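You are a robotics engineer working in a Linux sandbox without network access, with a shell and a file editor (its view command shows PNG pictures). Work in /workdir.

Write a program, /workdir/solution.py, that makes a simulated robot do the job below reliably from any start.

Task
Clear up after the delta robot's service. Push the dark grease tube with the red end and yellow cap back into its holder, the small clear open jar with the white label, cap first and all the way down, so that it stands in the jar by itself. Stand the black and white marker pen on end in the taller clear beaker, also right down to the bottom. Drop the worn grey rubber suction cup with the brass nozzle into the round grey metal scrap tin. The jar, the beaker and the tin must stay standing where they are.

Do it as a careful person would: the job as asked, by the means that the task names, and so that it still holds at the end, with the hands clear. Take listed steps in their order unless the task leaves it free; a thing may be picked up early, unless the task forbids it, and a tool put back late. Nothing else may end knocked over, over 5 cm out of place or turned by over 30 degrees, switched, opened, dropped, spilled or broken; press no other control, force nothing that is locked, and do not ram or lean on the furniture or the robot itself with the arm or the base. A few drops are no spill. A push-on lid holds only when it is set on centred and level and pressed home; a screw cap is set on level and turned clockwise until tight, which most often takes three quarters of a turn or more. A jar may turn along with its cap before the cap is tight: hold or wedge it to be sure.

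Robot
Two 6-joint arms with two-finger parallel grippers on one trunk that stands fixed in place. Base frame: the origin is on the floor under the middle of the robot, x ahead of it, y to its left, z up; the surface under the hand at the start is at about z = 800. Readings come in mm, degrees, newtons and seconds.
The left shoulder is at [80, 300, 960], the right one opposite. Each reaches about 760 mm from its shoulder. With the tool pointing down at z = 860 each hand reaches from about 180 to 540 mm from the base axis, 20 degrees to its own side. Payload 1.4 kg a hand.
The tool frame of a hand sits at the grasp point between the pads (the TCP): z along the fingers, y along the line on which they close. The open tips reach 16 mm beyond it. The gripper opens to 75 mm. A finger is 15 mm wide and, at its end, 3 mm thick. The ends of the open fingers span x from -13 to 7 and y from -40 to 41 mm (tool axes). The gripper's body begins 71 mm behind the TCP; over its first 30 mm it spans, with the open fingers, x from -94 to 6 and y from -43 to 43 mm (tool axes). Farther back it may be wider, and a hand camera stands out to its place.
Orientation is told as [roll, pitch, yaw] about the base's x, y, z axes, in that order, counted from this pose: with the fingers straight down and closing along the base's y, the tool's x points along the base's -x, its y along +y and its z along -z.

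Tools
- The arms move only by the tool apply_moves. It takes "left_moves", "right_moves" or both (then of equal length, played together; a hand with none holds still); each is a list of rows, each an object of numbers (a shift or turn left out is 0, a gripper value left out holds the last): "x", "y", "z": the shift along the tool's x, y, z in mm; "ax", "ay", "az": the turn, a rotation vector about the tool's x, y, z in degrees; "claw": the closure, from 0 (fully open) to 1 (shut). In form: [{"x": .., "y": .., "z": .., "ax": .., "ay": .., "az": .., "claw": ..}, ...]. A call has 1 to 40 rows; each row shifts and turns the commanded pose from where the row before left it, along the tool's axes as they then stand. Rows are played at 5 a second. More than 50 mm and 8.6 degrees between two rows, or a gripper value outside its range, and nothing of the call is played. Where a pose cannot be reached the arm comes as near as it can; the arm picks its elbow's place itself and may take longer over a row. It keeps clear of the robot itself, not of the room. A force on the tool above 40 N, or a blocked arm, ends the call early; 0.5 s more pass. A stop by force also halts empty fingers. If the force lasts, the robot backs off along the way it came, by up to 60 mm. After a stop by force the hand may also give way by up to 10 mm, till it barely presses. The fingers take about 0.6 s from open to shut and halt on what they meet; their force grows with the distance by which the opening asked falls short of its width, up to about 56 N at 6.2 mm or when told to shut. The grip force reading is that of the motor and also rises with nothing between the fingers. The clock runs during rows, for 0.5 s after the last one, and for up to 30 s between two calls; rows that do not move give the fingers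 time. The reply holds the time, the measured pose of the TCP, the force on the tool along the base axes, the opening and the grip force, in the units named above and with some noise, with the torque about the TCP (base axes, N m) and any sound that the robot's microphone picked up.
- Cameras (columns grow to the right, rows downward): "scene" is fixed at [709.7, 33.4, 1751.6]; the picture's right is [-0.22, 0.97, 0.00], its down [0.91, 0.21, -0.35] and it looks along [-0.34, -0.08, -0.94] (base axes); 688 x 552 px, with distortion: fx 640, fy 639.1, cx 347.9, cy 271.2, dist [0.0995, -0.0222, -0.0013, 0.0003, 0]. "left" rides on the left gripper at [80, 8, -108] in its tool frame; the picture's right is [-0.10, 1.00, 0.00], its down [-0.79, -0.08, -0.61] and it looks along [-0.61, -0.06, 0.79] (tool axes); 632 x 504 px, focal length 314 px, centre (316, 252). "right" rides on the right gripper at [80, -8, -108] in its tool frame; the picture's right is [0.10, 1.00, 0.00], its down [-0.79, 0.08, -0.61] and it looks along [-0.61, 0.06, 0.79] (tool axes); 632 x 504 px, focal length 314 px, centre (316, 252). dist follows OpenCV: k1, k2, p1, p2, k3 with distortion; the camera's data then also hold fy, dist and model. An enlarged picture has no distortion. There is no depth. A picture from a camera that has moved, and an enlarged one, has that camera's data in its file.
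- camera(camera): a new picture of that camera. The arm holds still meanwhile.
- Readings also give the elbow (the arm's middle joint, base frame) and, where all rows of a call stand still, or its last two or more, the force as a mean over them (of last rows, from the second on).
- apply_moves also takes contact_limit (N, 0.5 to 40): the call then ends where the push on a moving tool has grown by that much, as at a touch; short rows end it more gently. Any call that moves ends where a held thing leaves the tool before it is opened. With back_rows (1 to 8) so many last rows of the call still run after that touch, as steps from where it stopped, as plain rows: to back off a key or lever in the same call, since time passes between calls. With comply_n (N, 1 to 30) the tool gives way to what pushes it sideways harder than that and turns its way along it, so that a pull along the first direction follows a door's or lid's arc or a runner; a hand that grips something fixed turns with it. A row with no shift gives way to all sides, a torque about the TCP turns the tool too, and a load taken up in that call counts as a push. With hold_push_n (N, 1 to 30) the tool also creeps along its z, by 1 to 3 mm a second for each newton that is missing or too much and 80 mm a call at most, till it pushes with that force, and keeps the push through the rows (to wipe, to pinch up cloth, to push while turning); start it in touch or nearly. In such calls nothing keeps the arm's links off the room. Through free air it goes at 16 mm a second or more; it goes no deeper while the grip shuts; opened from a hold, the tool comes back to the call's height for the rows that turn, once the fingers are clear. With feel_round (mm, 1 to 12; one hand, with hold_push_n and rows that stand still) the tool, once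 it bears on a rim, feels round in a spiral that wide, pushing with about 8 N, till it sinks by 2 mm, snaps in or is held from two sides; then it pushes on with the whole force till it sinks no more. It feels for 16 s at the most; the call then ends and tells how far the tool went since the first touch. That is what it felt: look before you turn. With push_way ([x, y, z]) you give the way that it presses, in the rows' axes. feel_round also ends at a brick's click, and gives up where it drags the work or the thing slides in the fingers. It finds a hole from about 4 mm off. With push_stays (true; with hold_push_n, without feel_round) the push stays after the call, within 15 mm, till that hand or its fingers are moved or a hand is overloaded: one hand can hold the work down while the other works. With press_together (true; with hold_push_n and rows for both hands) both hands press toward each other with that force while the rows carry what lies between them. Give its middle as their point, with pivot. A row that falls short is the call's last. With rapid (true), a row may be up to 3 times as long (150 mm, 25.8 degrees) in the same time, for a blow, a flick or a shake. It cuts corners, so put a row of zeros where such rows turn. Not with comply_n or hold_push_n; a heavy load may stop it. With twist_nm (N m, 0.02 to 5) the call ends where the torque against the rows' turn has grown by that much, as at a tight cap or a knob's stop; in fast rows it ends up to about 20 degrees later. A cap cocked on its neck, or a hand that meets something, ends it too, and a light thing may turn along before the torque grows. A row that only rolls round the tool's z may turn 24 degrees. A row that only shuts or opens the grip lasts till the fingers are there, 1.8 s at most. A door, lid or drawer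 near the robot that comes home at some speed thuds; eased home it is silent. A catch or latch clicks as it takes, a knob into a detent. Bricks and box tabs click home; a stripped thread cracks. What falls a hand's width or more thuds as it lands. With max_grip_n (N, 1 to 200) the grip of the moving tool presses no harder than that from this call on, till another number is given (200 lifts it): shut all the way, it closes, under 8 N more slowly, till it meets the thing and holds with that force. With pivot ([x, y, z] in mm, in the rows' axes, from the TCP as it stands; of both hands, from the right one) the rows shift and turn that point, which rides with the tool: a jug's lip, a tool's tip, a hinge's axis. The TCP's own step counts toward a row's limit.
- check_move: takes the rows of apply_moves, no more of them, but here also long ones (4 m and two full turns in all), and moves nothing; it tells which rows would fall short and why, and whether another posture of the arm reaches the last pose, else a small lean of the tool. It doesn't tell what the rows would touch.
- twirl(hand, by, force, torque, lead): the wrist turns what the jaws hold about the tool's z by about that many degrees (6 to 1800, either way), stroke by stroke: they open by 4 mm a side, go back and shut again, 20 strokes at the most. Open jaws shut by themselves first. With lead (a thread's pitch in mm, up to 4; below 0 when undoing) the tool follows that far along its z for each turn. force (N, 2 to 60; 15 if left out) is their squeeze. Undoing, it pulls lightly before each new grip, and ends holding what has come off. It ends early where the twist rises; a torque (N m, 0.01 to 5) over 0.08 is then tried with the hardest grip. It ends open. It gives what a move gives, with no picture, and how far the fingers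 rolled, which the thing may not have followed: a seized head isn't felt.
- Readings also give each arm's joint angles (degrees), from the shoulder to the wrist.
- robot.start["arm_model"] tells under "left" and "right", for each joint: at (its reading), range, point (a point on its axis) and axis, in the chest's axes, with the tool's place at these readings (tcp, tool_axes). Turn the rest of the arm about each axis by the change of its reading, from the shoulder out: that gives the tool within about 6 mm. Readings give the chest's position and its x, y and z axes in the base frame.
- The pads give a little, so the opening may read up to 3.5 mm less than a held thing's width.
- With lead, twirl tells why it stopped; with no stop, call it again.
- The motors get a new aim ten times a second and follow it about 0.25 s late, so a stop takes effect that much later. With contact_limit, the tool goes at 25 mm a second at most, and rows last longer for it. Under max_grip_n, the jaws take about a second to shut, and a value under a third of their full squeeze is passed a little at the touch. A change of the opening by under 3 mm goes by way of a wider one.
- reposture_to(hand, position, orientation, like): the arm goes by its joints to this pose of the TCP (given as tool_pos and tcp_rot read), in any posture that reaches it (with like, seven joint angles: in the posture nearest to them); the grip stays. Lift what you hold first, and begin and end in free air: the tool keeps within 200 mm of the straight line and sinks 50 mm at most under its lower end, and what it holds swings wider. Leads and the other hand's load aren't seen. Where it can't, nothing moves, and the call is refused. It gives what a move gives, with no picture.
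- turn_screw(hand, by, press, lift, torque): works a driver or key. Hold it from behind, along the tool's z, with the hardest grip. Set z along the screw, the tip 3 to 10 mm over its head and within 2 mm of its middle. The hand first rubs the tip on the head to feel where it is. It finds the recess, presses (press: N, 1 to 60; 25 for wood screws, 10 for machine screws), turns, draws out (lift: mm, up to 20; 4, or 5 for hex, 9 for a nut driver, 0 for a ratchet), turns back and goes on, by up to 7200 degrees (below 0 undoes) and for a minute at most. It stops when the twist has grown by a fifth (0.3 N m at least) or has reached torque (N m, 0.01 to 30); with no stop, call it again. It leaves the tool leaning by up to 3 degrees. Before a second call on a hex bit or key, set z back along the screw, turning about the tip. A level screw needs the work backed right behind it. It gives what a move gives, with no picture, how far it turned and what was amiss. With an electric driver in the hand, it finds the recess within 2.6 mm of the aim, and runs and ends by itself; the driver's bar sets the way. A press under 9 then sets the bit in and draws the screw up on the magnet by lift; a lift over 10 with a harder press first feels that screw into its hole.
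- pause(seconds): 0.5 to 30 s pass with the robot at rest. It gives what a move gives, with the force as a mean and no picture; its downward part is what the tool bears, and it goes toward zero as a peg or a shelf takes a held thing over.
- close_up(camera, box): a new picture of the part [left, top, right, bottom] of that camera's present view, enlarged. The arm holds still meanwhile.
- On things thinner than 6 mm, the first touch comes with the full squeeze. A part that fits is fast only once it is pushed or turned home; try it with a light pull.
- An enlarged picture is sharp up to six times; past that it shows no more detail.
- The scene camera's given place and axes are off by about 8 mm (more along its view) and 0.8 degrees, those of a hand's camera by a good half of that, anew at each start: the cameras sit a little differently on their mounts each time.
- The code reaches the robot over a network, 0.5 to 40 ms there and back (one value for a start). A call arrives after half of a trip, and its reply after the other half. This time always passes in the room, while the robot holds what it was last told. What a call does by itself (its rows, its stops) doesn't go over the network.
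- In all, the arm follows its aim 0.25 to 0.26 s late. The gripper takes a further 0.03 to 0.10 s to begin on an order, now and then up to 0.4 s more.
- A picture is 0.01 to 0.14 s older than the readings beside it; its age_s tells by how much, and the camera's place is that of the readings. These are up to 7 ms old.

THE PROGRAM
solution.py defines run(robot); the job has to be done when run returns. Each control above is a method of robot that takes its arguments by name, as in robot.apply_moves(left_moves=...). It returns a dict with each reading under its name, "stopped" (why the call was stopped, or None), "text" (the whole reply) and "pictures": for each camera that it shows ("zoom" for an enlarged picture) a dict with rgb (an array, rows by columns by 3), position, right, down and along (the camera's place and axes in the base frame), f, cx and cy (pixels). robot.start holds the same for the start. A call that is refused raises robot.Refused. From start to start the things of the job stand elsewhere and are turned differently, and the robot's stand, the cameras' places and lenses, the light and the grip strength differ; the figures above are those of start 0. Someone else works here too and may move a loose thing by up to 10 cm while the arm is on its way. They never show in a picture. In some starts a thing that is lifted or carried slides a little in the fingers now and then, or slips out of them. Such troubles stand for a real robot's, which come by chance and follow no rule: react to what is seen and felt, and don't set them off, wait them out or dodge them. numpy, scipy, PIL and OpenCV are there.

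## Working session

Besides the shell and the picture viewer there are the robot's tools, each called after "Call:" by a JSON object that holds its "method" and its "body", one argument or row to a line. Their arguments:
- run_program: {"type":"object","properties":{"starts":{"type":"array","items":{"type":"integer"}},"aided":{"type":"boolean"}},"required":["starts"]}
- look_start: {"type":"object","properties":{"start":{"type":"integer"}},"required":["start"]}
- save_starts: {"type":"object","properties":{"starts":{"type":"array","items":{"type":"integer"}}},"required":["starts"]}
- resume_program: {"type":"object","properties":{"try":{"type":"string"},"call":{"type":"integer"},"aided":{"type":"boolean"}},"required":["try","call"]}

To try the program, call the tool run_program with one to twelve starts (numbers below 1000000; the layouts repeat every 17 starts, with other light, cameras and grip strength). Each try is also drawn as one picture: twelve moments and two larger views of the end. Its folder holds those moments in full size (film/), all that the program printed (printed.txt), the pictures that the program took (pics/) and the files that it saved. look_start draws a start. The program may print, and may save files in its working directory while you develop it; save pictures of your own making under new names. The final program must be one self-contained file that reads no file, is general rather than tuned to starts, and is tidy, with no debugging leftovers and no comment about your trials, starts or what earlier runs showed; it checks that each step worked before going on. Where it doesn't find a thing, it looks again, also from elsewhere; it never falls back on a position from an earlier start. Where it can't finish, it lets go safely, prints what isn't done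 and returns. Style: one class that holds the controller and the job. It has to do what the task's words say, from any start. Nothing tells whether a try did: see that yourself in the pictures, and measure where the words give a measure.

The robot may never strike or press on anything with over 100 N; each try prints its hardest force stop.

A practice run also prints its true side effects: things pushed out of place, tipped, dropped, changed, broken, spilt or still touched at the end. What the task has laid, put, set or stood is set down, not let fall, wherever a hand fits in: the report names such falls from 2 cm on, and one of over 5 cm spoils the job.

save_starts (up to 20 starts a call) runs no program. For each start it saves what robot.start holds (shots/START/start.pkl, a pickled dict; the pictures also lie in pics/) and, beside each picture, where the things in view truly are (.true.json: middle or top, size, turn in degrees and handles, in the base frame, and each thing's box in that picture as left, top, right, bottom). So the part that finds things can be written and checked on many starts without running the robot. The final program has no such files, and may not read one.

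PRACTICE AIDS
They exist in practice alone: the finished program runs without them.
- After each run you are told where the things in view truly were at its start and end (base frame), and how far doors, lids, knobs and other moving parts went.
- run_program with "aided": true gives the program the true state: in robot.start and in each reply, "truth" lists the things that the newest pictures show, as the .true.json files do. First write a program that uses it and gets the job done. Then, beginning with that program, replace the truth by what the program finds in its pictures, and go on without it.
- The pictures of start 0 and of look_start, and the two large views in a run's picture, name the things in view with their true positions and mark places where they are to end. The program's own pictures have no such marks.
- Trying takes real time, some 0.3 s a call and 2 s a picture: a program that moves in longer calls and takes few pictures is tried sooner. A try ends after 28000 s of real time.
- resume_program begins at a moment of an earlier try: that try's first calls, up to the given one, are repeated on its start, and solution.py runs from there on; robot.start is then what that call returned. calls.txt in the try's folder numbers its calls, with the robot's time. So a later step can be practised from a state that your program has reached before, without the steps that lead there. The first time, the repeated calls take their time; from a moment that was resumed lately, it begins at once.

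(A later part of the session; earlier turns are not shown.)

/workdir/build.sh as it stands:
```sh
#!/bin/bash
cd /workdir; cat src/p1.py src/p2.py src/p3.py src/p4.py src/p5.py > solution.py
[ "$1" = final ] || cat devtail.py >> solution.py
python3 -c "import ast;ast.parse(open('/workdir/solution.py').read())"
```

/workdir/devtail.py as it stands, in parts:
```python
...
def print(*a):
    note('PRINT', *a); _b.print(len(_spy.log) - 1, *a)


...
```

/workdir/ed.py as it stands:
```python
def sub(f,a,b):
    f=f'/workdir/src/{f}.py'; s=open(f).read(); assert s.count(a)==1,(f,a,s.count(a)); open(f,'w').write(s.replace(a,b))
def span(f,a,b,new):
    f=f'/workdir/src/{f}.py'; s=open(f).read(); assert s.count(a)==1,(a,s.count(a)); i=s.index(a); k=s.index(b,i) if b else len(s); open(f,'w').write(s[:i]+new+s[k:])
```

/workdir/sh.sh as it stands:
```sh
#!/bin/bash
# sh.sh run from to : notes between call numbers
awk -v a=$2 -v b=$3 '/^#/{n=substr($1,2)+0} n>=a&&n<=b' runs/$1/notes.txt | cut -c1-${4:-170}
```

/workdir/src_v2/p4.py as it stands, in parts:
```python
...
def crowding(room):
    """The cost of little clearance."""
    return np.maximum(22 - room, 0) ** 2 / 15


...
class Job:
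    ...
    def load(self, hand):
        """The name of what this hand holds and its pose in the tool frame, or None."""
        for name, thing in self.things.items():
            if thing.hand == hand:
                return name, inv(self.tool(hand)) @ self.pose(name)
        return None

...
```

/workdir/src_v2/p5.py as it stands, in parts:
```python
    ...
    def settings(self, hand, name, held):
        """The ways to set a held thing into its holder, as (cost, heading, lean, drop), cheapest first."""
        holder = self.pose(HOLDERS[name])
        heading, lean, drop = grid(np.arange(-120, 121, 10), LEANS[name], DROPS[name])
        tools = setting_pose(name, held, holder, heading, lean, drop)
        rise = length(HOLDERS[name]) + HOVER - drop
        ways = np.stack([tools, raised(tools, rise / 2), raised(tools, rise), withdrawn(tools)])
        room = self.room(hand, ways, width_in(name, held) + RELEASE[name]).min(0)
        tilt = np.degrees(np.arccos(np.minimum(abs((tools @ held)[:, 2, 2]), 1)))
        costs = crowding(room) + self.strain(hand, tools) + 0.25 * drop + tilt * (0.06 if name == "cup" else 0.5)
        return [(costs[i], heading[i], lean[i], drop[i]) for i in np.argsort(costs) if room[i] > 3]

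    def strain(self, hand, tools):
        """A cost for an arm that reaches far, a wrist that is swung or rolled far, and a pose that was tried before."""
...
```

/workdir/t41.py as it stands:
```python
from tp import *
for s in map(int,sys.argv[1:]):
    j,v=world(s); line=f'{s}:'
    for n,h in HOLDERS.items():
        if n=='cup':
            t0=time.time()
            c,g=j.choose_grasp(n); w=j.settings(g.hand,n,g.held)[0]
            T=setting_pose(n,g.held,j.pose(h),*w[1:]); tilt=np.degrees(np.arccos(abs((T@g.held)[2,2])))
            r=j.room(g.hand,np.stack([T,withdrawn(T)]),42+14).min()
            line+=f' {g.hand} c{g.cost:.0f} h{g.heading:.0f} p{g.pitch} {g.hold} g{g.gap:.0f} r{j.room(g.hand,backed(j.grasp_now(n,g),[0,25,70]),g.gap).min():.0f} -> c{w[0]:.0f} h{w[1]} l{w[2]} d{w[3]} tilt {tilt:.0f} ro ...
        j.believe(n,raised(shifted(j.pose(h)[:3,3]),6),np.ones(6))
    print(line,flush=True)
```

View /workdir/tmp/ends015.png

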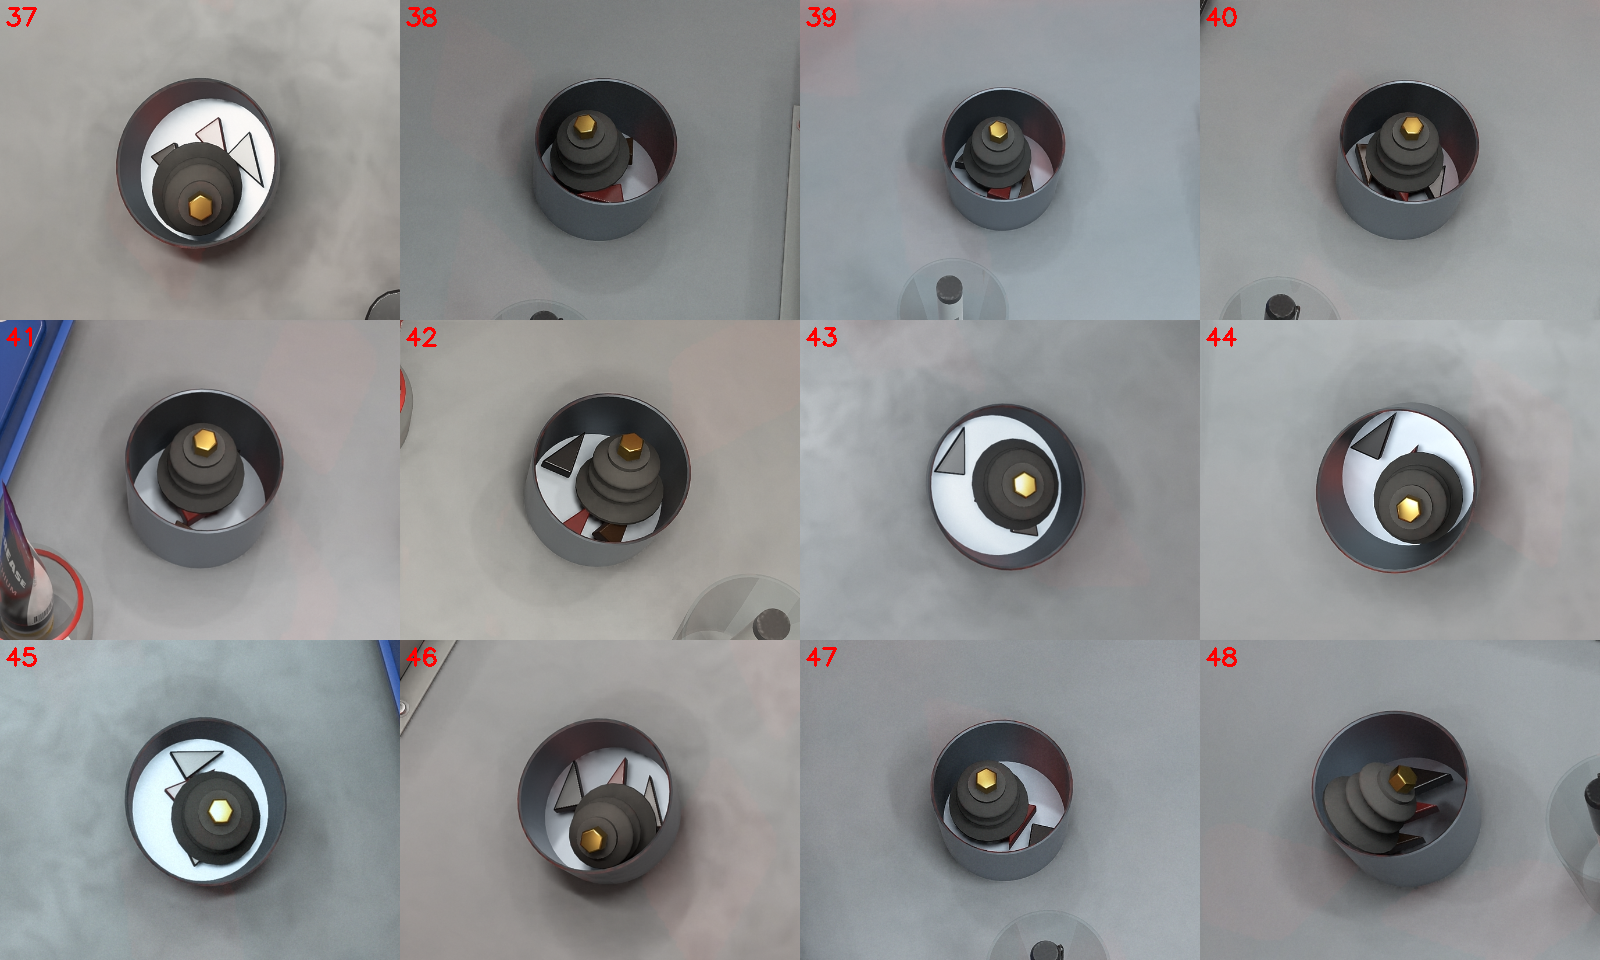

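```bash
cd /workdir && python3 - <<'E'
from ed import *
sub('p5','''        costs = crowding(room) + self.strain(hand, tools) + 0.25 * drop + tilt * (0.06 if name == "cup" else 0.5)
''','''        tilt = np.maximum(tilt / 8, tilt - 26) if name == "cup" else tilt
        costs = crowding(room) + self.strain(hand, tools) + 0.25 * drop + 0.5 * tilt
''')
E
(seq 0 16 | OMP_NUM_THREADS=1 xargs -P 2 -n 1 python3 t41.py 2>&1 | sort -n | cut -c1-150 | head -30); grep -h "GRASP cup\|RELEASE cup" runs/015_start48/notes.txt runs/015_start40/notes.txt runs/015_start37/notes.txt | cut -c1-260
```

```text
0: right c14 h15 p40 30 g74 r18 -> c16 h40 l-70 d46 tilt 30 room 19 (2s)
1: right c15 h315 p40 30 g74 r18 -> c21 h40 l-70 d60 tilt 30 room 20 (3s)
2: right c20 h345 p35 30 g64 r13 -> c16 h20 l-60 d46 tilt 25 room 19 (1s)
3: right c24 h60 p25 30 g64 r12 -> c24 h0 l-70 d46 tilt 45 room 22 (1s)
4: right c20 h30 p35 30 g64 r13 -> c16 h20 l-50 d46 tilt 15 room 16 (2s)
5: right c14 h15 p45 30 g74 r18 -> c16 h10 l-70 d46 tilt 25 room 20 (2s)
6: right c35 h120 p-30 30 g64 r10 -> c44 h20 l-70 d60 tilt 80 room 18 (1s)
7: left c23 h300 p50 30 g64 r12 -> c15 h10 l-70 d46 tilt 20 room 19 (4s)
8: right c14 h15 p40 30 g74 r18 -> c14 h20 l-70 d46 tilt 30 room 20 (4s)
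9: right c17 h330 p50 30 g74 r18 -> c15 h30 l-70 d46 tilt 20 room 19 (2s)
10: right c14 h0 p40 30 g74 r18 -> c16 h10 l-70 d46 tilt 30 room 21 (2s)
11: left c16 h315 p45 30 g74 r18 -> c15 h0 l-70 d46 tilt 25 room 20 (3s)
12: right c14 h15 p45 30 g74 r18 -> c16 h0 l-70 d46 tilt 25 room 20 (2s)
13: right c16 h345 p50 30 g74 r18 -> c18 h40 l-70 d46 tilt 20 room 17 (1s)
14: right c26 h75 p20 30 g64 r11 -> c16 h40 l-50 d46 tilt 30 room 19 (1s)
15: right c17 h345 p50 30 g74 r17 -> c15 h20 l-70 d46 tilt 20 room 19 (2s)
16: right c24 h300 p40 30 g64 r11 -> c16 h20 l-70 d46 tilt 30 room 21 (2s)
GRASP cup {'cost': 22.6, 'hand': 'right', 'heading': 105.0, 'pitch': 15.0, 'roll': 0.0, 'hold': 30.0, 'gap': 74.0} [[ 15.8  40.  -60.   46. ]] err [-15.   -0.8   0.1] tilt 0/0
RELEASE cup err [-15.5  -2.8   0.4] tilt 56/55 truth [618.0, -90.0, 883.0] holder err [-13.8   0.6   0.2] tilt 1/0
GRASP cup {'cost': 38.4, 'hand': 'right', 'heading': 315.0, 'pitch': 55.0, 'roll': 0.0, 'hold': 30.0, 'gap': 64.0} [[ 15.  20. -70.  46.]] err [-0.7 -7.3  0. ] tilt 0/0
RELEASE cup err [-1.8 -8.6  1.9] tilt 18/15 truth [686.0, -66.0, 873.0] holder err [ 0.7 -7.   0.1] tilt 1/0
GRASP cup {'cost': 23.9, 'hand': 'right', 'heading': 60.0, 'pitch': 25.0, 'roll': 0.0, 'hold': 30.0, 'gap': 64.0} [[ 17.6   0.  -70.   46. ]] err [ 5.3 -3.   0. ] tilt 0/0
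RELEASE cup err [ 6.  -2.7 -0.3] tilt 46/45 truth [682.0, -11.0, 885.0] holder err [ 6.  -3.1  0.1] tilt 1/0
```

```bash
cd /workdir && diff -r src src_v2; ./build.sh && wc -l solution.py
```

```text
diff -r src/p5.py src_v2/p5.py
198,199c198
<         tilt = np.maximum(tilt / 8, tilt - 26) if name == "cup" else tilt
<         costs = crowding(room) + self.strain(hand, tools) + 0.25 * drop + 0.5 * tilt
---
>         costs = crowding(room) + self.strain(hand, tools) + 0.25 * drop + tilt * (0.06 if name == "cup" else 0.5)
1645 solution.py
```

Call:
{"method": "run_program", "body": {
  "starts": [65,50,54,57],
  "aided": true
}}

```text
start 65: the program ran to its end; ended at 162 s after 139 calls; force stops 0; side effects: none; picture: runs/016_start65/film.png
truly, at the start (base frame, mm): grease tube middle [420.0, 200.0, 875.0], turned -90.0 degrees; nut jar middle [480.0, 70.0, 834.0], turned -90.0 degrees; worn suction cup middle [539.0, -204.0, 823.0], turned 130.0 degrees; scrap tin middle [616.0, -93.0, 830.0], turned 4.0 degrees; marker pen middle [370.0, -70.0, 809.0], turned -90.0 degrees; water beaker middle [479.0, -96.0, 850.0], turned 101.0 degrees; down key middle [538.0, -292.0, 867.0], slid to -0.0 (shut 0.0, open 4.0); up key middle [608.0, -292.0, 867.0], slid to -0.0 (shut 0.0, open 4.0); red reject tray middle [590.0, 350.0, 815.0], turned -93.0 degrees; jog-right key middle [574.0, -428.0, 867.0], slid to -0.0 (shut 0.0, open 4.0); home key middle [538.0, -480.0, 867.0], slid to -0.0 (shut 0.0, open 4.0); in key middle [616.0, -385.0, 867.0], slid to -0.0 (shut 0.0, open 4.0); sample tile middle [590.0, 185.0, 809.0], turned -89.0 degrees; blue tile tray middle [590.0, 185.0, 815.0], turned -88.0 degrees; spray bottle middle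 [550.0, 510.0, 935.0], turned -10.0 degrees; turn key middle [602.0, -480.0, 867.0], slid to -0.0 (shut 0.0, open 4.0)
truly, at the end (base frame, mm): grease tube middle [485.0, 68.0, 879.0], turned -30.0 degrees; nut jar middle [480.0, 70.0, 834.0], turned -90.0 degrees; worn suction cup middle [629.0, -88.0, 838.0], turned 64.0 degrees; scrap tin middle [616.0, -93.0, 830.0], turned 4.0 degrees; marker pen middle [490.0, -89.0, 871.0], turned 37.0 degrees; water beaker middle [482.0, -94.0, 850.0], turned 103.0 degrees; down key middle [538.0, -292.0, 867.0], slid to -0.0 (shut 0.0, open 4.0); out key middle [530.0, -385.0, 867.0], slid to -0.0 (shut 0.0, open 4.0); spray bottle trigger middle [514.0, 516.0, 1025.0], turned to -0.0 degrees (shut 0.0, open 20.0); jog-left key middle [574.0, -342.0, 867.0], slid to -0.0 (shut 0.0, open 4.0); home key middle [538.0, -480.0, 867.0], slid to -0.0 (shut 0.0, open 4.0); up key middle [608.0, -292.0, 867.0], slid to -0.0 (shut 0.0, open 4.0); jog-right key middle [574.0, -428.0, 867.0], slid to -0.0 (shut 0.0, open 4.0); spray bottle middle [550.0, 510.0, 935.0], turned -10.0 degrees; in key middle [616.0, -385.0, 867.0], slid to -0.0 (shut 0.0, open 4.0); red reject tray middle [590.0, 350.0, 815.0], turned -93.0 degrees
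truly, parts that move: down key slides from 0 (shut) to 4 (open) mm: -0 at the start, -0 to -0 on the way, -0 at the end; up key slides from 0 (shut) to 4 (open) mm: -0 at the start, -0 to -0 on the way, -0 at the end; jog-right key slides from 0 (shut) to 4 (open) mm: -0 at the start, -0 to -0 on the way, -0 at the end; home key slides from 0 (shut) to 4 (open) mm: -0 at the start, -0 to -0 on the way, -0 at the end; in key slides from 0 (shut) to 4 (open) mm: -0 at the start, -0 to -0 on the way, -0 at the end; turn key slides from 0 (shut) to 4 (open) mm: -0 at the start, -0 to -0 on the way, -0 at the end; cycle stop key slides from 0 (shut) to 4 (open) mm: -0 at the start, -0 to -0 on the way, -0 at the end; start key slides from 0 (shut) to 4 (open) mm: -0 at the start, -0 to -0 on the way, -0 at the end
calls 140 cpu 27

start 50: the program ran to its end; ended at 211 s after 157 calls; force stops 0; side effects: none; picture: runs/016_start50/film.png
truly, at the start (base frame, mm): grease tube middle [420.0, 200.0, 875.0], turned -90.0 degrees; nut jar middle [480.0, 70.0, 834.0], turned -90.0 degrees; worn suction cup middle [515.0, -201.0, 823.0], turned 109.0 degrees; scrap tin middle [713.0, -83.0, 830.0], turned 61.0 degrees; marker pen middle [370.0, -70.0, 809.0], turned -90.0 degrees; water beaker middle [519.0, -67.0, 850.0], turned 26.0 degrees; down key middle [538.0, -292.0, 867.0], slid to -0.0 (shut 0.0, open 4.0); out key middle [530.0, -385.0, 867.0], slid to -0.0 (shut 0.0, open 4.0); jog-left key middle [574.0, -342.0, 867.0], slid to -0.0 (shut 0.0, open 4.0); up key middle [608.0, -292.0, 867.0], slid to -0.0 (shut 0.0, open 4.0); red reject tray middle [590.0, 350.0, 815.0], turned -93.0 degrees; jog-right key middle [574.0, -428.0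, 867.0], slid to -0.0 (shut 0.0, open 4.0); home key middle [538.0, -480.0, 867.0], slid to -0.0 (shut 0.0, open 4.0); in key middle [616.0, -385.0, 867.0], slid to -0.0 (shut 0.0, open 4.0); sample tile middle [590.0, 185.0, 809.0], turned -89.0 degrees; blue tile tray middle [590.0, 185.0, 815.0], turned -88.0 degrees
truly, at the end (base frame, mm): grease tube middle [484.0, 66.0, 879.0], turned -30.0 degrees; nut jar middle [480.0, 70.0, 834.0], turned -90.0 degrees; worn suction cup middle [719.0, -66.0, 835.0], turned 173.0 degrees; scrap tin middle [713.0, -83.0, 830.0], turned 61.0 degrees; marker pen middle [525.0, -67.0, 871.0], turned 56.0 degrees; water beaker middle [521.0, -66.0, 850.0], turned 26.0 degrees; down key middle [538.0, -292.0, 867.0], slid to -0.0 (shut 0.0, open 4.0); out key middle [530.0, -385.0, 867.0], slid to -0.0 (shut 0.0, open 4.0); spray bottle trigger middle [514.0, 516.0, 1025.0], turned to -0.0 degrees (shut 0.0, open 20.0); jog-left key middle [574.0, -342.0, 867.0], slid to -0.0 (shut 0.0, open 4.0); home key middle [538.0, -480.0, 867.0], slid to -0.0 (shut 0.0, open 4.0); jog-right key middle [574.0, -428.0, 867.0], slid to -0.0 (shut 0.0, open 4.0); up key middle [608.0, -292.0, 867.0], slid to -0.0 (shut 0.0, open 4.0); spray bottle middle [550.0, 510.0, 935.0], turned -10.0 degrees; in key middle [616.0, -385.0, 867.0], slid to -0.0 (shut 0.0, open 4.0); red reject tray middle [590.0, 350.0, 815.0], turned -93.0 degrees
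truly, parts that move: down key slides from 0 (shut) to 4 (open) mm: -0 at the start, -0 to -0 on the way, -0 at the end; out key slides from 0 (shut) to 4 (open) mm: -0 at the start, -0 to -0 on the way, -0 at the end; jog-left key slides from 0 (shut) to 4 (open) mm: -0 at the start, -0 to -0 on the way, -0 at the end; up key slides from 0 (shut) to 4 (open) mm: -0 at the start, -0 to -0 on the way, -0 at the end; jog-right key slides from 0 (shut) to 4 (open) mm: -0 at the start, -0 to -0 on the way, -0 at the end; home key slides from 0 (shut) to 4 (open) mm: -0 at the start, -0 to -0 on the way, -0 at the end; in key slides from 0 (shut) to 4 (open) mm: -0 at the start, -0 to -0 on the way, -0 at the end; turn key slides from 0 (shut) to 4 (open) mm: -0 at the start, -0 to -0 on the way, -0 at the end
33 SLIDE tube [10.3 -0.1 25.6 -0.4 -1.4  0.2] err [-4.9  3.7  0.8] tilt 1/0
62 TROUBLE the pen is no longer where it was
calls 158 cpu 46

start 54: the program ran to its end; ended at 171 s after 146 calls; force stops 0; side effects: none; picture: runs/016_start54/film.png
truly, at the start (base frame, mm): grease tube middle [420.0, 200.0, 875.0], turned -90.0 degrees; nut jar middle [480.0, 70.0, 834.0], turned -90.0 degrees; worn suction cup middle [579.0, -135.0, 823.0], turned -68.0 degrees; scrap tin middle [683.0, -10.0, 830.0], turned -148.0 degrees; marker pen middle [370.0, -70.0, 809.0], turned -90.0 degrees; water beaker middle [476.0, -103.0, 850.0], turned 61.0 degrees; down key middle [538.0, -292.0, 867.0], slid to -0.0 (shut 0.0, open 4.0); up key middle [608.0, -292.0, 867.0], slid to -0.0 (shut 0.0, open 4.0); red reject tray middle [590.0, 350.0, 815.0], turned -93.0 degrees; jog-right key middle [574.0, -428.0, 867.0], slid to -0.0 (shut 0.0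, open 4.0); home key middle [538.0, -480.0, 867.0], slid to -0.0 (shut 0.0, open 4.0); in key middle [616.0, -385.0, 867.0], slid to -0.0 (shut 0.0, open 4.0); sample tile middle [590.0, 185.0, 809.0], turned -89.0 degrees; blue tile tray middle [590.0, 185.0, 815.0], turned -88.0 degrees; spray bottle middle [550.0, 510.0, 935.0], turned -10.0 degrees; turn key middle [602.0, -480.0, 867.0], slid to -0.0 (shut 0.0, open 4.0)
truly, at the end (base frame, mm): grease tube middle [481.0, 67.0, 879.0], turned -30.0 degrees; nut jar middle [480.0, 70.0, 834.0], turned -90.0 degrees; worn suction cup middle [693.0, -12.0, 838.0], turned -122.0 degrees; scrap tin middle [683.0, -10.0, 830.0], turned -148.0 degrees; marker pen middle [479.0, -105.0, 871.0], turned 25.0 degrees; water beaker middle [476.0, -103.0, 850.0], turned 61.0 degrees; down key middle [538.0, -292.0, 867.0], slid to -0.0 (shut 0.0, open 4.0); out key middle [530.0, -385.0, 867.0], slid to -0.0 (shut 0.0, open 4.0); spray bottle trigger middle [514.0, 516.0, 1025.0], turned to -0.0 degrees (shut 0.0, open 20.0); jog-left key middle [574.0, -342.0, 867.0], slid to -0.0 (shut 0.0, open 4.0); home key middle [538.0, -480.0, 867.0], slid to -0.0 (shut 0.0, open 4.0); jog-right key middle [574.0, -428.0, 867.0], slid to -0.0 (shut 0.0, open 4.0); up key middle [608.0, -292.0, 867.0], slid to -0.0 (shut 0.0, open 4.0); spray bottle middle [550.0, 510.0, 935.0], turned -10.0 degrees; red reject tray middle [590.0, 350.0, 815.0], turned -93.0 degrees; in key middle [616.0, -385.0, 867.0], slid to -0.0 (shut 0.0, open 4.0)
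truly, parts that move: down key slides from 0 (shut) to 4 (open) mm: -0 at the start, -0 to -0 on the way, -0 at the end; up key slides from 0 (shut) to 4 (open) mm: -0 at the start, -0 to -0 on the way, -0 at the end; jog-right key slides from 0 (shut) to 4 (open) mm: -0 at the start, -0 to -0 on the way, -0 at the end; home key slides from 0 (shut) to 4 (open) mm: -0 at the start, -0 to -0 on the way, -0 at the end; in key slides from 0 (shut) to 4 (open) mm: -0 at the start, -0 to -0 on the way, -0 at the end; turn key slides from 0 (shut) to 4 (open) mm: -0 at the start, -0 to -0 on the way, -0 at the end; cycle stop key slides from 0 (shut) to 4 (open) mm: -0 at the start, -0 to -0 on the way, -0 at the end; start key slides from 0 (shut) to 4 (open) mm: -0 at the start, -0 to -0 on the way, -0 at the end
calls 147 cpu 27

start 57: the program ran to its end; ended at 196 s after 155 calls; force stops 0; side effects: none; picture: runs/016_start57/film.png
truly, at the start (base frame, mm): grease tube middle [420.0, 200.0, 875.0], turned -90.0 degrees; nut jar middle [480.0, 70.0, 834.0], turned -90.0 degrees; worn suction cup middle [597.0, -211.0, 823.0], turned -100.0 degrees; scrap tin middle [685.0, -67.0, 830.0], turned 9.0 degrees; marker pen middle [370.0, -70.0, 809.0], turned -90.0 degrees; water beaker middle [511.0, -40.0, 850.0], turned 8.0 degrees; down key middle [538.0, -292.0, 867.0], slid to -0.0 (shut 0.0, open 4.0); up key middle [608.0, -292.0, 867.0], slid to -0.0 (shut 0.0, open 4.0); red reject tray middle [590.0, 350.0, 815.0], turned -93.0 degrees; jog-right key middle [574.0, -428.0, 867.0], slid to -0.0 (shut 0.0, open 4.0); home key middle [538.0, -480.0, 867.0], slid to -0.0 (shut 0.0, open 4.0); in key middle [616.0, -385.0, 867.0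], slid to -0.0 (shut 0.0, open 4.0); sample tile middle [590.0, 185.0, 809.0], turned -89.0 degrees; blue tile tray middle [590.0, 185.0, 815.0], turned -88.0 degrees; spray bottle middle [550.0, 510.0, 935.0], turned -10.0 degrees; turn key middle [602.0, -480.0, 867.0], slid to -0.0 (shut 0.0, open 4.0)
truly, at the end (base frame, mm): grease tube middle [481.0, 68.0, 879.0], turned -30.0 degrees; nut jar middle [480.0, 70.0, 834.0], turned -90.0 degrees; worn suction cup middle [703.0, -63.0, 837.0], turned -43.0 degrees; scrap tin middle [685.0, -67.0, 830.0], turned 9.0 degrees; marker pen middle [511.0, -40.0, 871.0], turned -50.0 degrees; water beaker middle [511.0, -40.0, 850.0], turned 8.0 degrees; down key middle [538.0, -292.0, 867.0], slid to -0.0 (shut 0.0, open 4.0); out key middle [530.0, -385.0, 867.0], slid to -0.0 (shut 0.0, open 4.0); spray bottle trigger middle [514.0, 516.0, 1025.0], turned to -0.0 degrees (shut 0.0, open 20.0); jog-left key middle [574.0, -342.0, 867.0], slid to -0.0 (shut 0.0, open 4.0); home key middle [538.0, -480.0, 867.0], slid to -0.0 (shut 0.0, open 4.0); up key middle [608.0, -292.0, 867.0], slid to -0.0 (shut 0.0, open 4.0); jog-right key middle [574.0, -428.0, 867.0], slid to -0.0 (shut 0.0, open 4.0); spray bottle middle [550.0, 510.0, 935.0], turned -10.0 degrees; in key middle [616.0, -385.0, 867.0], slid to -0.0 (shut 0.0, open 4.0); red reject tray middle [590.0, 350.0, 815.0], turned -93.0 degrees
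truly, parts that move: down key slides from 0 (shut) to 4 (open) mm: -0 at the start, -0 to -0 on the way, -0 at the end; up key slides from 0 (shut) to 4 (open) mm: -0 at the start, -0 to -0 on the way, -0 at the end; jog-right key slides from 0 (shut) to 4 (open) mm: -0 at the start, -0 to -0 on the way, -0 at the end; home key slides from 0 (shut) to 4 (open) mm: -0 at the start, -0 to -0 on the way, -0 at the end; in key slides from 0 (shut) to 4 (open) mm: -0 at the start, -0 to -0 on the way, -0 at the end; turn key slides from 0 (shut) to 4 (open) mm: -0 at the start, -0 to -0 on the way, -0 at the end; cycle stop key slides from 0 (shut) to 4 (open) mm: -0 at the start, -0 to -0 on the way, -0 at the end; start key slides from 0 (shut) to 4 (open) mm: -0 at the start, -0 to -0 on the way, -0 at the end
61 TROUBLE the pen is no longer where it was
calls 156 cpu 32
```

```bash
cd /workdir && python3 - <<'E'
import pickle,glob,numpy as np
for d in sorted(glob.glob('runs/016_*')+glob.glob('runs/015_*')):
    log=pickle.load(open(d+'/log.pkl','rb')); last={}; out=[]
    for i,(n,k,o) in enumerate(log):
        for t in o.get('truth',[]):
            if t['name'] in('nut jar','water beaker','scrap tin'):
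                c=np.array(t['centre'])
                if t['name'] in last and np.abs(c-last[t['name']][1]).max()>0.5: out.append(f"{t['name']} {last[t['name']][0]}->{i} {c-last[t['name']][1]}")
                last[t['name']]=(i,c)
    print(d,out)
E
grep -n "GRASP\|RELEASE" runs/016_start65/notes.txt | cut -c1-220
```

```text
runs/015_start37 ['scrap tin 131->132 [1. 0. 0.]', 'scrap tin 132->133 [-1. -1.  0.]']
runs/015_start38 []
runs/015_start39 ['water beaker 102->103 [-1.  0.  0.]']
runs/015_start40 []
runs/015_start41 []
runs/015_start42 []
runs/015_start43 []
runs/015_start44 []
runs/015_start45 ['water beaker 96->97 [-2.  1.  0.]']
runs/015_start46 ['scrap tin 133->134 [1. 0. 0.]']
runs/015_start47 []
runs/015_start48 []
runs/016_start50 ['water beaker 99->100 [2. 1. 0.]']
runs/016_start54 []
runs/016_start57 []
runs/016_start65 ['water beaker 86->87 [2. 1. 0.]', 'water beaker 105->106 [1. 1. 0.]']
39:GRASP tube {'cost': 11.1, 'hand': 'left', 'heading': 270.3, 'pitch': 40.0, 'roll': 0.0, 'hold': 105.0, 'gap': 43.0} [[  0.2 -30.    0.    0. ]] err [-8.5 -0.1  0. ] tilt 0/0
120:RELEASE tube err [-13.3  -0.9   0.7] tilt 1/0 truth [485.0, 68.0, 879.0] holder err [-11.1  -1.5   0. ] tilt 0/0
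141:GRASP pen {'cost': 13.5, 'hand': 'right', 'heading': 270.1, 'pitch': -10.0, 'roll': 0.0, 'hold': 18.0, 'gap': 50.0} [[ 1.1 30.   0.   0. ]] err [-10.6  -3.1  -0.2] tilt 90/0
218:RELEASE pen err [-14.9  -4.   -0.5] tilt 179/94 truth [484.0, -94.0, 872.0] holder err [-13.2  -4.5  -0.3] tilt 0/0
237:GRASP cup {'cost': 22.9, 'hand': 'right', 'heading': 105.0, 'pitch': 10.0, 'roll': 0.0, 'hold': 30.0, 'gap': 74.0} [[ 17.2  30.  -40.   46. ]] err [-10.8  -4.6   0.1] tilt 0/0
316:RELEASE cup err [-13.5  -6.1   1.3] tilt 30/30 truth [618.0, -90.0, 881.0] holder err [-10.5  -3.3   0.2] tilt 1/0
```

```bash
cd /workdir && ./sh.sh 016_start65 76 108 200; echo; ./sh.sh 016_start50 92 101 200
```

```text
#76 camera {'camera': 'left'}
     learn left jar 0.66/0.82 tin 0.82/0.71 cup 0.56/1.00 pen 0.60/0.39 tube 0.65/0.56
     check left hidden beaker 0.48/0.97 beaker+ 0.48/0.96 err [-11.3  -3.4  -0.3] tilt 0/0
#77 camera {'camera': 'scene'}
     learn scene jar 0.70/0.82 tin 0.78/0.89 pen 0.66/0.30 tube 0.60/1.00
     check scene there beaker 0.82/0.58 beaker+ 0.83/0.58 err [-11.3  -3.5  -0.3] tilt 0/0
#78 move right 7 rows t 96.9 pos [ 466.2  -99.9 1003.5] F [-0.6 -0.4  2.5] gap 19.6 26.3  
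#79 move right 2 rows t 97.9 pos [ 466.4  -99.1 1001.4] F [-1.  -0.9  1.5] gap 19.6 26.0  
#80 move right 2 rows t 98.8 pos [ 466.7  -99.5 1001.6] F [-1.5 -0.9 -0.5] gap 19.6 26.1  
#81 move right 2 rows t 99.7 pos [ 467.1  -98.7 1002.4] F [-0.9 -0.7 -1.6] gap 19.6 26.4  
     reached right off [ 2.   0.   0.4 -0.   0.2  0.4] lead [-6.3  1.1  1.4 -0.1 -0.8 -0.1]
#82 camera {'camera': 'right'}
     check right there pen 0.74/0.59 pen+ 0.61/0.62 err [-14.5  -2.8  -0.1] tilt 178/92
     HELD pen [-1.2  1.5 10.3] 17
     learn right tube 0.77/0.45
     check right hidden  err [-11.3  -3.5  -0.3] tilt 0/0
#83 camera {'camera': 'left'}
     learn left jar 0.67/0.82 tin 0.82/0.70 cup 0.54/0.86 pen 0.57/0.52 tube 0.63/0.56
     check left hidden beaker 0.46/0.96 beaker+ 0.28/0.77 err [-11.3  -3.5  -0.3] tilt 0/0
#84 camera {'camera': 'scene'}
     learn scene jar 0.70/0.82 tin 0.79/1.00 pen 0.71/0.31 tube 0.58/1.00
     check scene there beaker 0.82/0.55 beaker+ 0.81/0.54 err [-11.2  -3.5  -0.3] tilt 0/0
#85 move right 11 rows t 103.2 pos [466.5 -98.6 944. ] F [0.2 0.2 2.4] gap 19.6 26.2  
#86 move right 2 rows t 104.2 pos [465.3 -99.3 936.6] F [0.7 1.  3.2] gap 19.6 26.3  
     reached right off [-0.7  0.2  0.1 -0.2 -0.3  0. ] lead [ 2.7  0.1 -0.2 -0.   0.2 -0.1]
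#87 move right 4 rows t 105.5 pos [466.  -98.5 933.9] F [0.2 0.7 3.4] gap 19.6 26.1  
     reached right off [-3.3  0.4  0.8 -0.  -0.5 -0.1] lead [ 6.  -0.3 -1.1 -0.   0.8 -0.1]
RELEASE pen err [-14.9  -4.   -0.5] tilt 179/94 truth [484.0, -94.0, 872.0] holder err [-13.2  -4.5  -0.3] tilt 0/0
#88 move right 4 rows t 107.0 pos [465.7 -98.5 933.7] F [ 0.4 -0.2  2.9] gap 43.5 0.0  
#89 move right 7 rows t 108.9 pos [ 418.7 -125.7  945.5] F [ 2.1  1.3 -1.7] gap 43.5 0.0  
     reached right off [5.3 0.3 0.9 0.2 0.4 0.2] lead [ 0.4 -0.7 -1.5 -0.1  0.4 -0.3]
#90 move right 13 rows t 112.1 pos [ 268.1 -276.6 1022.3] F [ 0.3  1.2 -2.7] gap 75.0 0.0  
     reached right off [2.7 0.2 1.  0.1 0.4 0.1] lead [-2.7 -0.2 -1.  -0.1 -0.4 -0.1]
#91 camera {'camera': 'scene'}
     check scene there jar 0.70/0.82 jar+ 0.70/0.82 err [-11.9  -1.4  -0. ] tilt 0/0
     check scene there tin 0.78/1.00 tin+ 0.79/1.00 err [-10.   -3.2   0.1] tilt 1/0
     check scene there cup 0.77/1.00 cup+ 0.78/1.00 err [-10.8  -4.5   0.1] tilt 0/0
     check scene moved beaker 0.63/1.00 beaker+ 0.79/1.00 err [-11.5  -3.4  -0.3] tilt 0/0
#92 close_up {'camera': 'scene', 'box': [340, 205, 493, 328]}
     cands pen [(0.69, 476, -92, 871), (0.45, 476, -91, 871), (0.45, 466, -89, 869)]
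INSIDE pen True err [-12.4  -2.    0.7] tilt 179/90
#93 camera {'camera': 'scene'}
     check scene there jar 0.70/0.82 jar+ 0.71/0.82 err [-11.9  -1.4  -0. ] tilt 0/0
     check scene there tin 0.79/1.00 tin+ 0.80/1.00 err [-10.   -3.2   0.1] tilt 1/0
     check scene there cup 0.77/1.00 cup+ 0.77/1.00 err [-10.8  -4.6   0.1] tilt 0/0
     check scene there beaker 0.80/1.00 beaker+ 0.80/1.00 err [-11.5  -3.4  -0.3] tilt 0/0
GRASP cup {'cost': 22.9, 'hand': 'right', 'heading': 105.0, 'pitch': 10.0, 'roll': 0.0, 'hold': 30.0, 'gap': 74.0} [[ 17.2  30.  -40.   46. ]] err [-10.8  -4.6   0.1] tilt 0/0
#94 move right 18 rows t 119.2 pos [ 545.8 -213.6  906.3] F [-8.8 -1.6 -1.6] gap 75.0 0.0  
     reached right off [-0.1  0.  -4.7  0.8 -0.5  0.4] lead [ 0.2  0.3  4.8 -0.8  0.5 -0.4]
#95 camera {'camera': 'right'}
     learn right jar 0.38/0.80 tin 0.57/0.71 pen 0.78/0.86 beaker 0.52/0.82
     check right there cup 0.76/0.84 cup+ 0.75/0.84 err [-11.2  -4.2   0.1] tilt 0/0
#96 camera {'camera': 'right'}
     learn right jar 0.36/0.80 tin 0.57/0.70 pen 0.80/0.85 beaker 0.53/0.83
     check right there cup 0.73/0.84 cup+ 0.75/0.83 err [-11.2  -4.4   0.1] tilt 0/0
#97 move right 6 rows t 121.5 pos [ 538.6 -206.6  853.6] F [5.7 0.5 0.3] gap 75.0 0.0  
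#98 move right 2 rows t 122.4 pos [ 540.5 -205.4  858.2] F [7.6 0.7 0. ] gap 75.0 0.0  
#99 move right 2 rows t 123.3 pos [ 540.5 -205.7  860.3] F [-1.  -0.6 -1.4] gap 75.0 0.0  
     reached right off [ 0.1  1.2  1.  -0.1  0.1 -0.2] lead [-1.9 -3.4 -6.6  0.8  0.1 -0.1]
#100 camera {'camera': 'right'}
     learn right tin 0.55/0.48 pen 0.69/0.68 beaker 0.59/0.56
     check right there cup 0.72/0.78 cup+ 0.72/0.78 err [-11.   -4.8   0.1] tilt 0/0
#101 move right 5 rows t 125.2 pos [ 541.5 -200.6  838.6] F [3.9 1.3 1.3] gap 75.0 0.2  
#102 move right 2 rows t 126.1 pos [ 540.7 -199.8  836.6] F [-1.3 -1.6  0.9] gap 75.0 0.1  
#103 move right 2 rows t 127.0 pos [ 539.5 -200.   831.6] F [-6.4 -1.6  0.4] gap 75.0 0.1  
     reached right off [-0.2  0.4 -0.2  0.2  0.   0. ] lead [-0.5  0.5  6.  -0.6 -0.2 -0. ]
#104 camera {'camera': 'right'}
     learn right tin 0.60/0.48 pen 0.73/0.49 beaker 0.47/0.33
     check right there cup 0.65/0.67 cup+ 0.65/0.67 err [-11.   -4.8   0.1] tilt 0/0
#105 move right 4 rows t 129.4 pos [ 538.9 -200.2  830.1] F [-5.6 -0.8 -0.2] gap 55.7 0.2  
#106 move right 4 rows t 131.1 pos [ 539.5 -199.7  829.4] F [-3.4 -1.  -0.3] gap 46.5 21.8  
#107 move right 5 rows t 132.7 pos [ 536.3 -200.2  853.9] F [-2.9 -1.7 -2.1] gap 46.5 21.8  
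     reached right off [ 1.4  3.4 10.3 -1.3 -0.   0.2] lead [-2.1 -3.  -6.6  0.8 -0.  -0.3]
#108 camera {'camera': 'right'}
     check right there cup 0.60/0.90 cup+ 0.22/0.96 err [-12.   -4.8   0.5] tilt 2/1
     HELD cup [ 1.  -0.1 -0.2] 28

#92 move right 7 rows t 135.7 pos [ 517.1  -65.8 1004.2] F [ 0.  -0.5  2. ] gap 19.4 27.4  
     reached right off [ 0.8 -0.1  0.1 -0.   0.4 -0.1] lead [ 3.3  1.1  0.4 -0.1  0.  -0.2]
#93 camera {'camera': 'right'}
     check right there pen 0.72/0.53 pen+ 0.71/0.51 err [-8.2  2.   1.1] tilt 172/83
     HELD pen [0.4 1.5 8. ] 20
     learn right tube 0.67/0.22
     check right hidden  err [-5.8 -0.1 -0.2] tilt 0/0
#94 camera {'camera': 'left'}
     learn left jar 0.64/0.82 tin 0.77/0.66 cup 0.53/1.00 tube 0.52/0.57 pen 0.62/0.79
     check left hidden beaker 0.51/0.97 beaker+ 0.48/0.97 err [-5.8 -0.1 -0.2] tilt 0/0
#95 camera {'camera': 'scene'}
     learn scene jar 0.70/0.98 tin 0.71/1.00 cup 0.83/1.00 tube 0.28/1.00 pen 0.41/0.34
     check scene there beaker 0.78/0.82 beaker+ 0.77/0.82 err [-5.8 -0.1 -0.2] tilt 0/0
#96 move right 11 rows t 139.4 pos [515.3 -65.7 936.9] F [1.8 0.2 0.8] gap 19.4 26.8  
#97 move right 2 rows t 140.3 pos [516.  -66.3 935.6] F [-0.3 -0.3  1.4] gap 19.4 27.8  
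#98 move right 2 rows t 141.3 pos [516.3 -66.7 935.8] F [-1.7 -0.5  0.1] gap 19.4 27.1  
#99 move right 2 rows t 142.2 pos [516.3 -65.7 936.3] F [-2.3 -2.   1.1] gap 19.4 27.7  
     reached right off [ 0.5  0.2 -0.6 -0.1 -0.1 -0. ] lead [ 0.1  0.6  2.2 -0.1 -0.3 -0.2]
#100 move right 4 rows t 143.6 pos [516.9 -65.4 935.3] F [-1.9 -0.1  3.5] gap 19.4 27.6  
     reached right off [-5.   0.   0.3  0.  -0.5 -0. ] lead [ 5.1  0.4  1.6 -0.1  0.2 -0.2]
RELEASE pen err [-9.3  1.4  0.6] tilt 174/85 truth [530.0, -64.0, 872.0] holder err [-7.8 -1.1 -0.2] tilt 0/0
#101 move right 4 rows t 145.1 pos [517.2 -65.3 933.3] F [-1.   0.1  1.9] gap 43.3 0.0  
```

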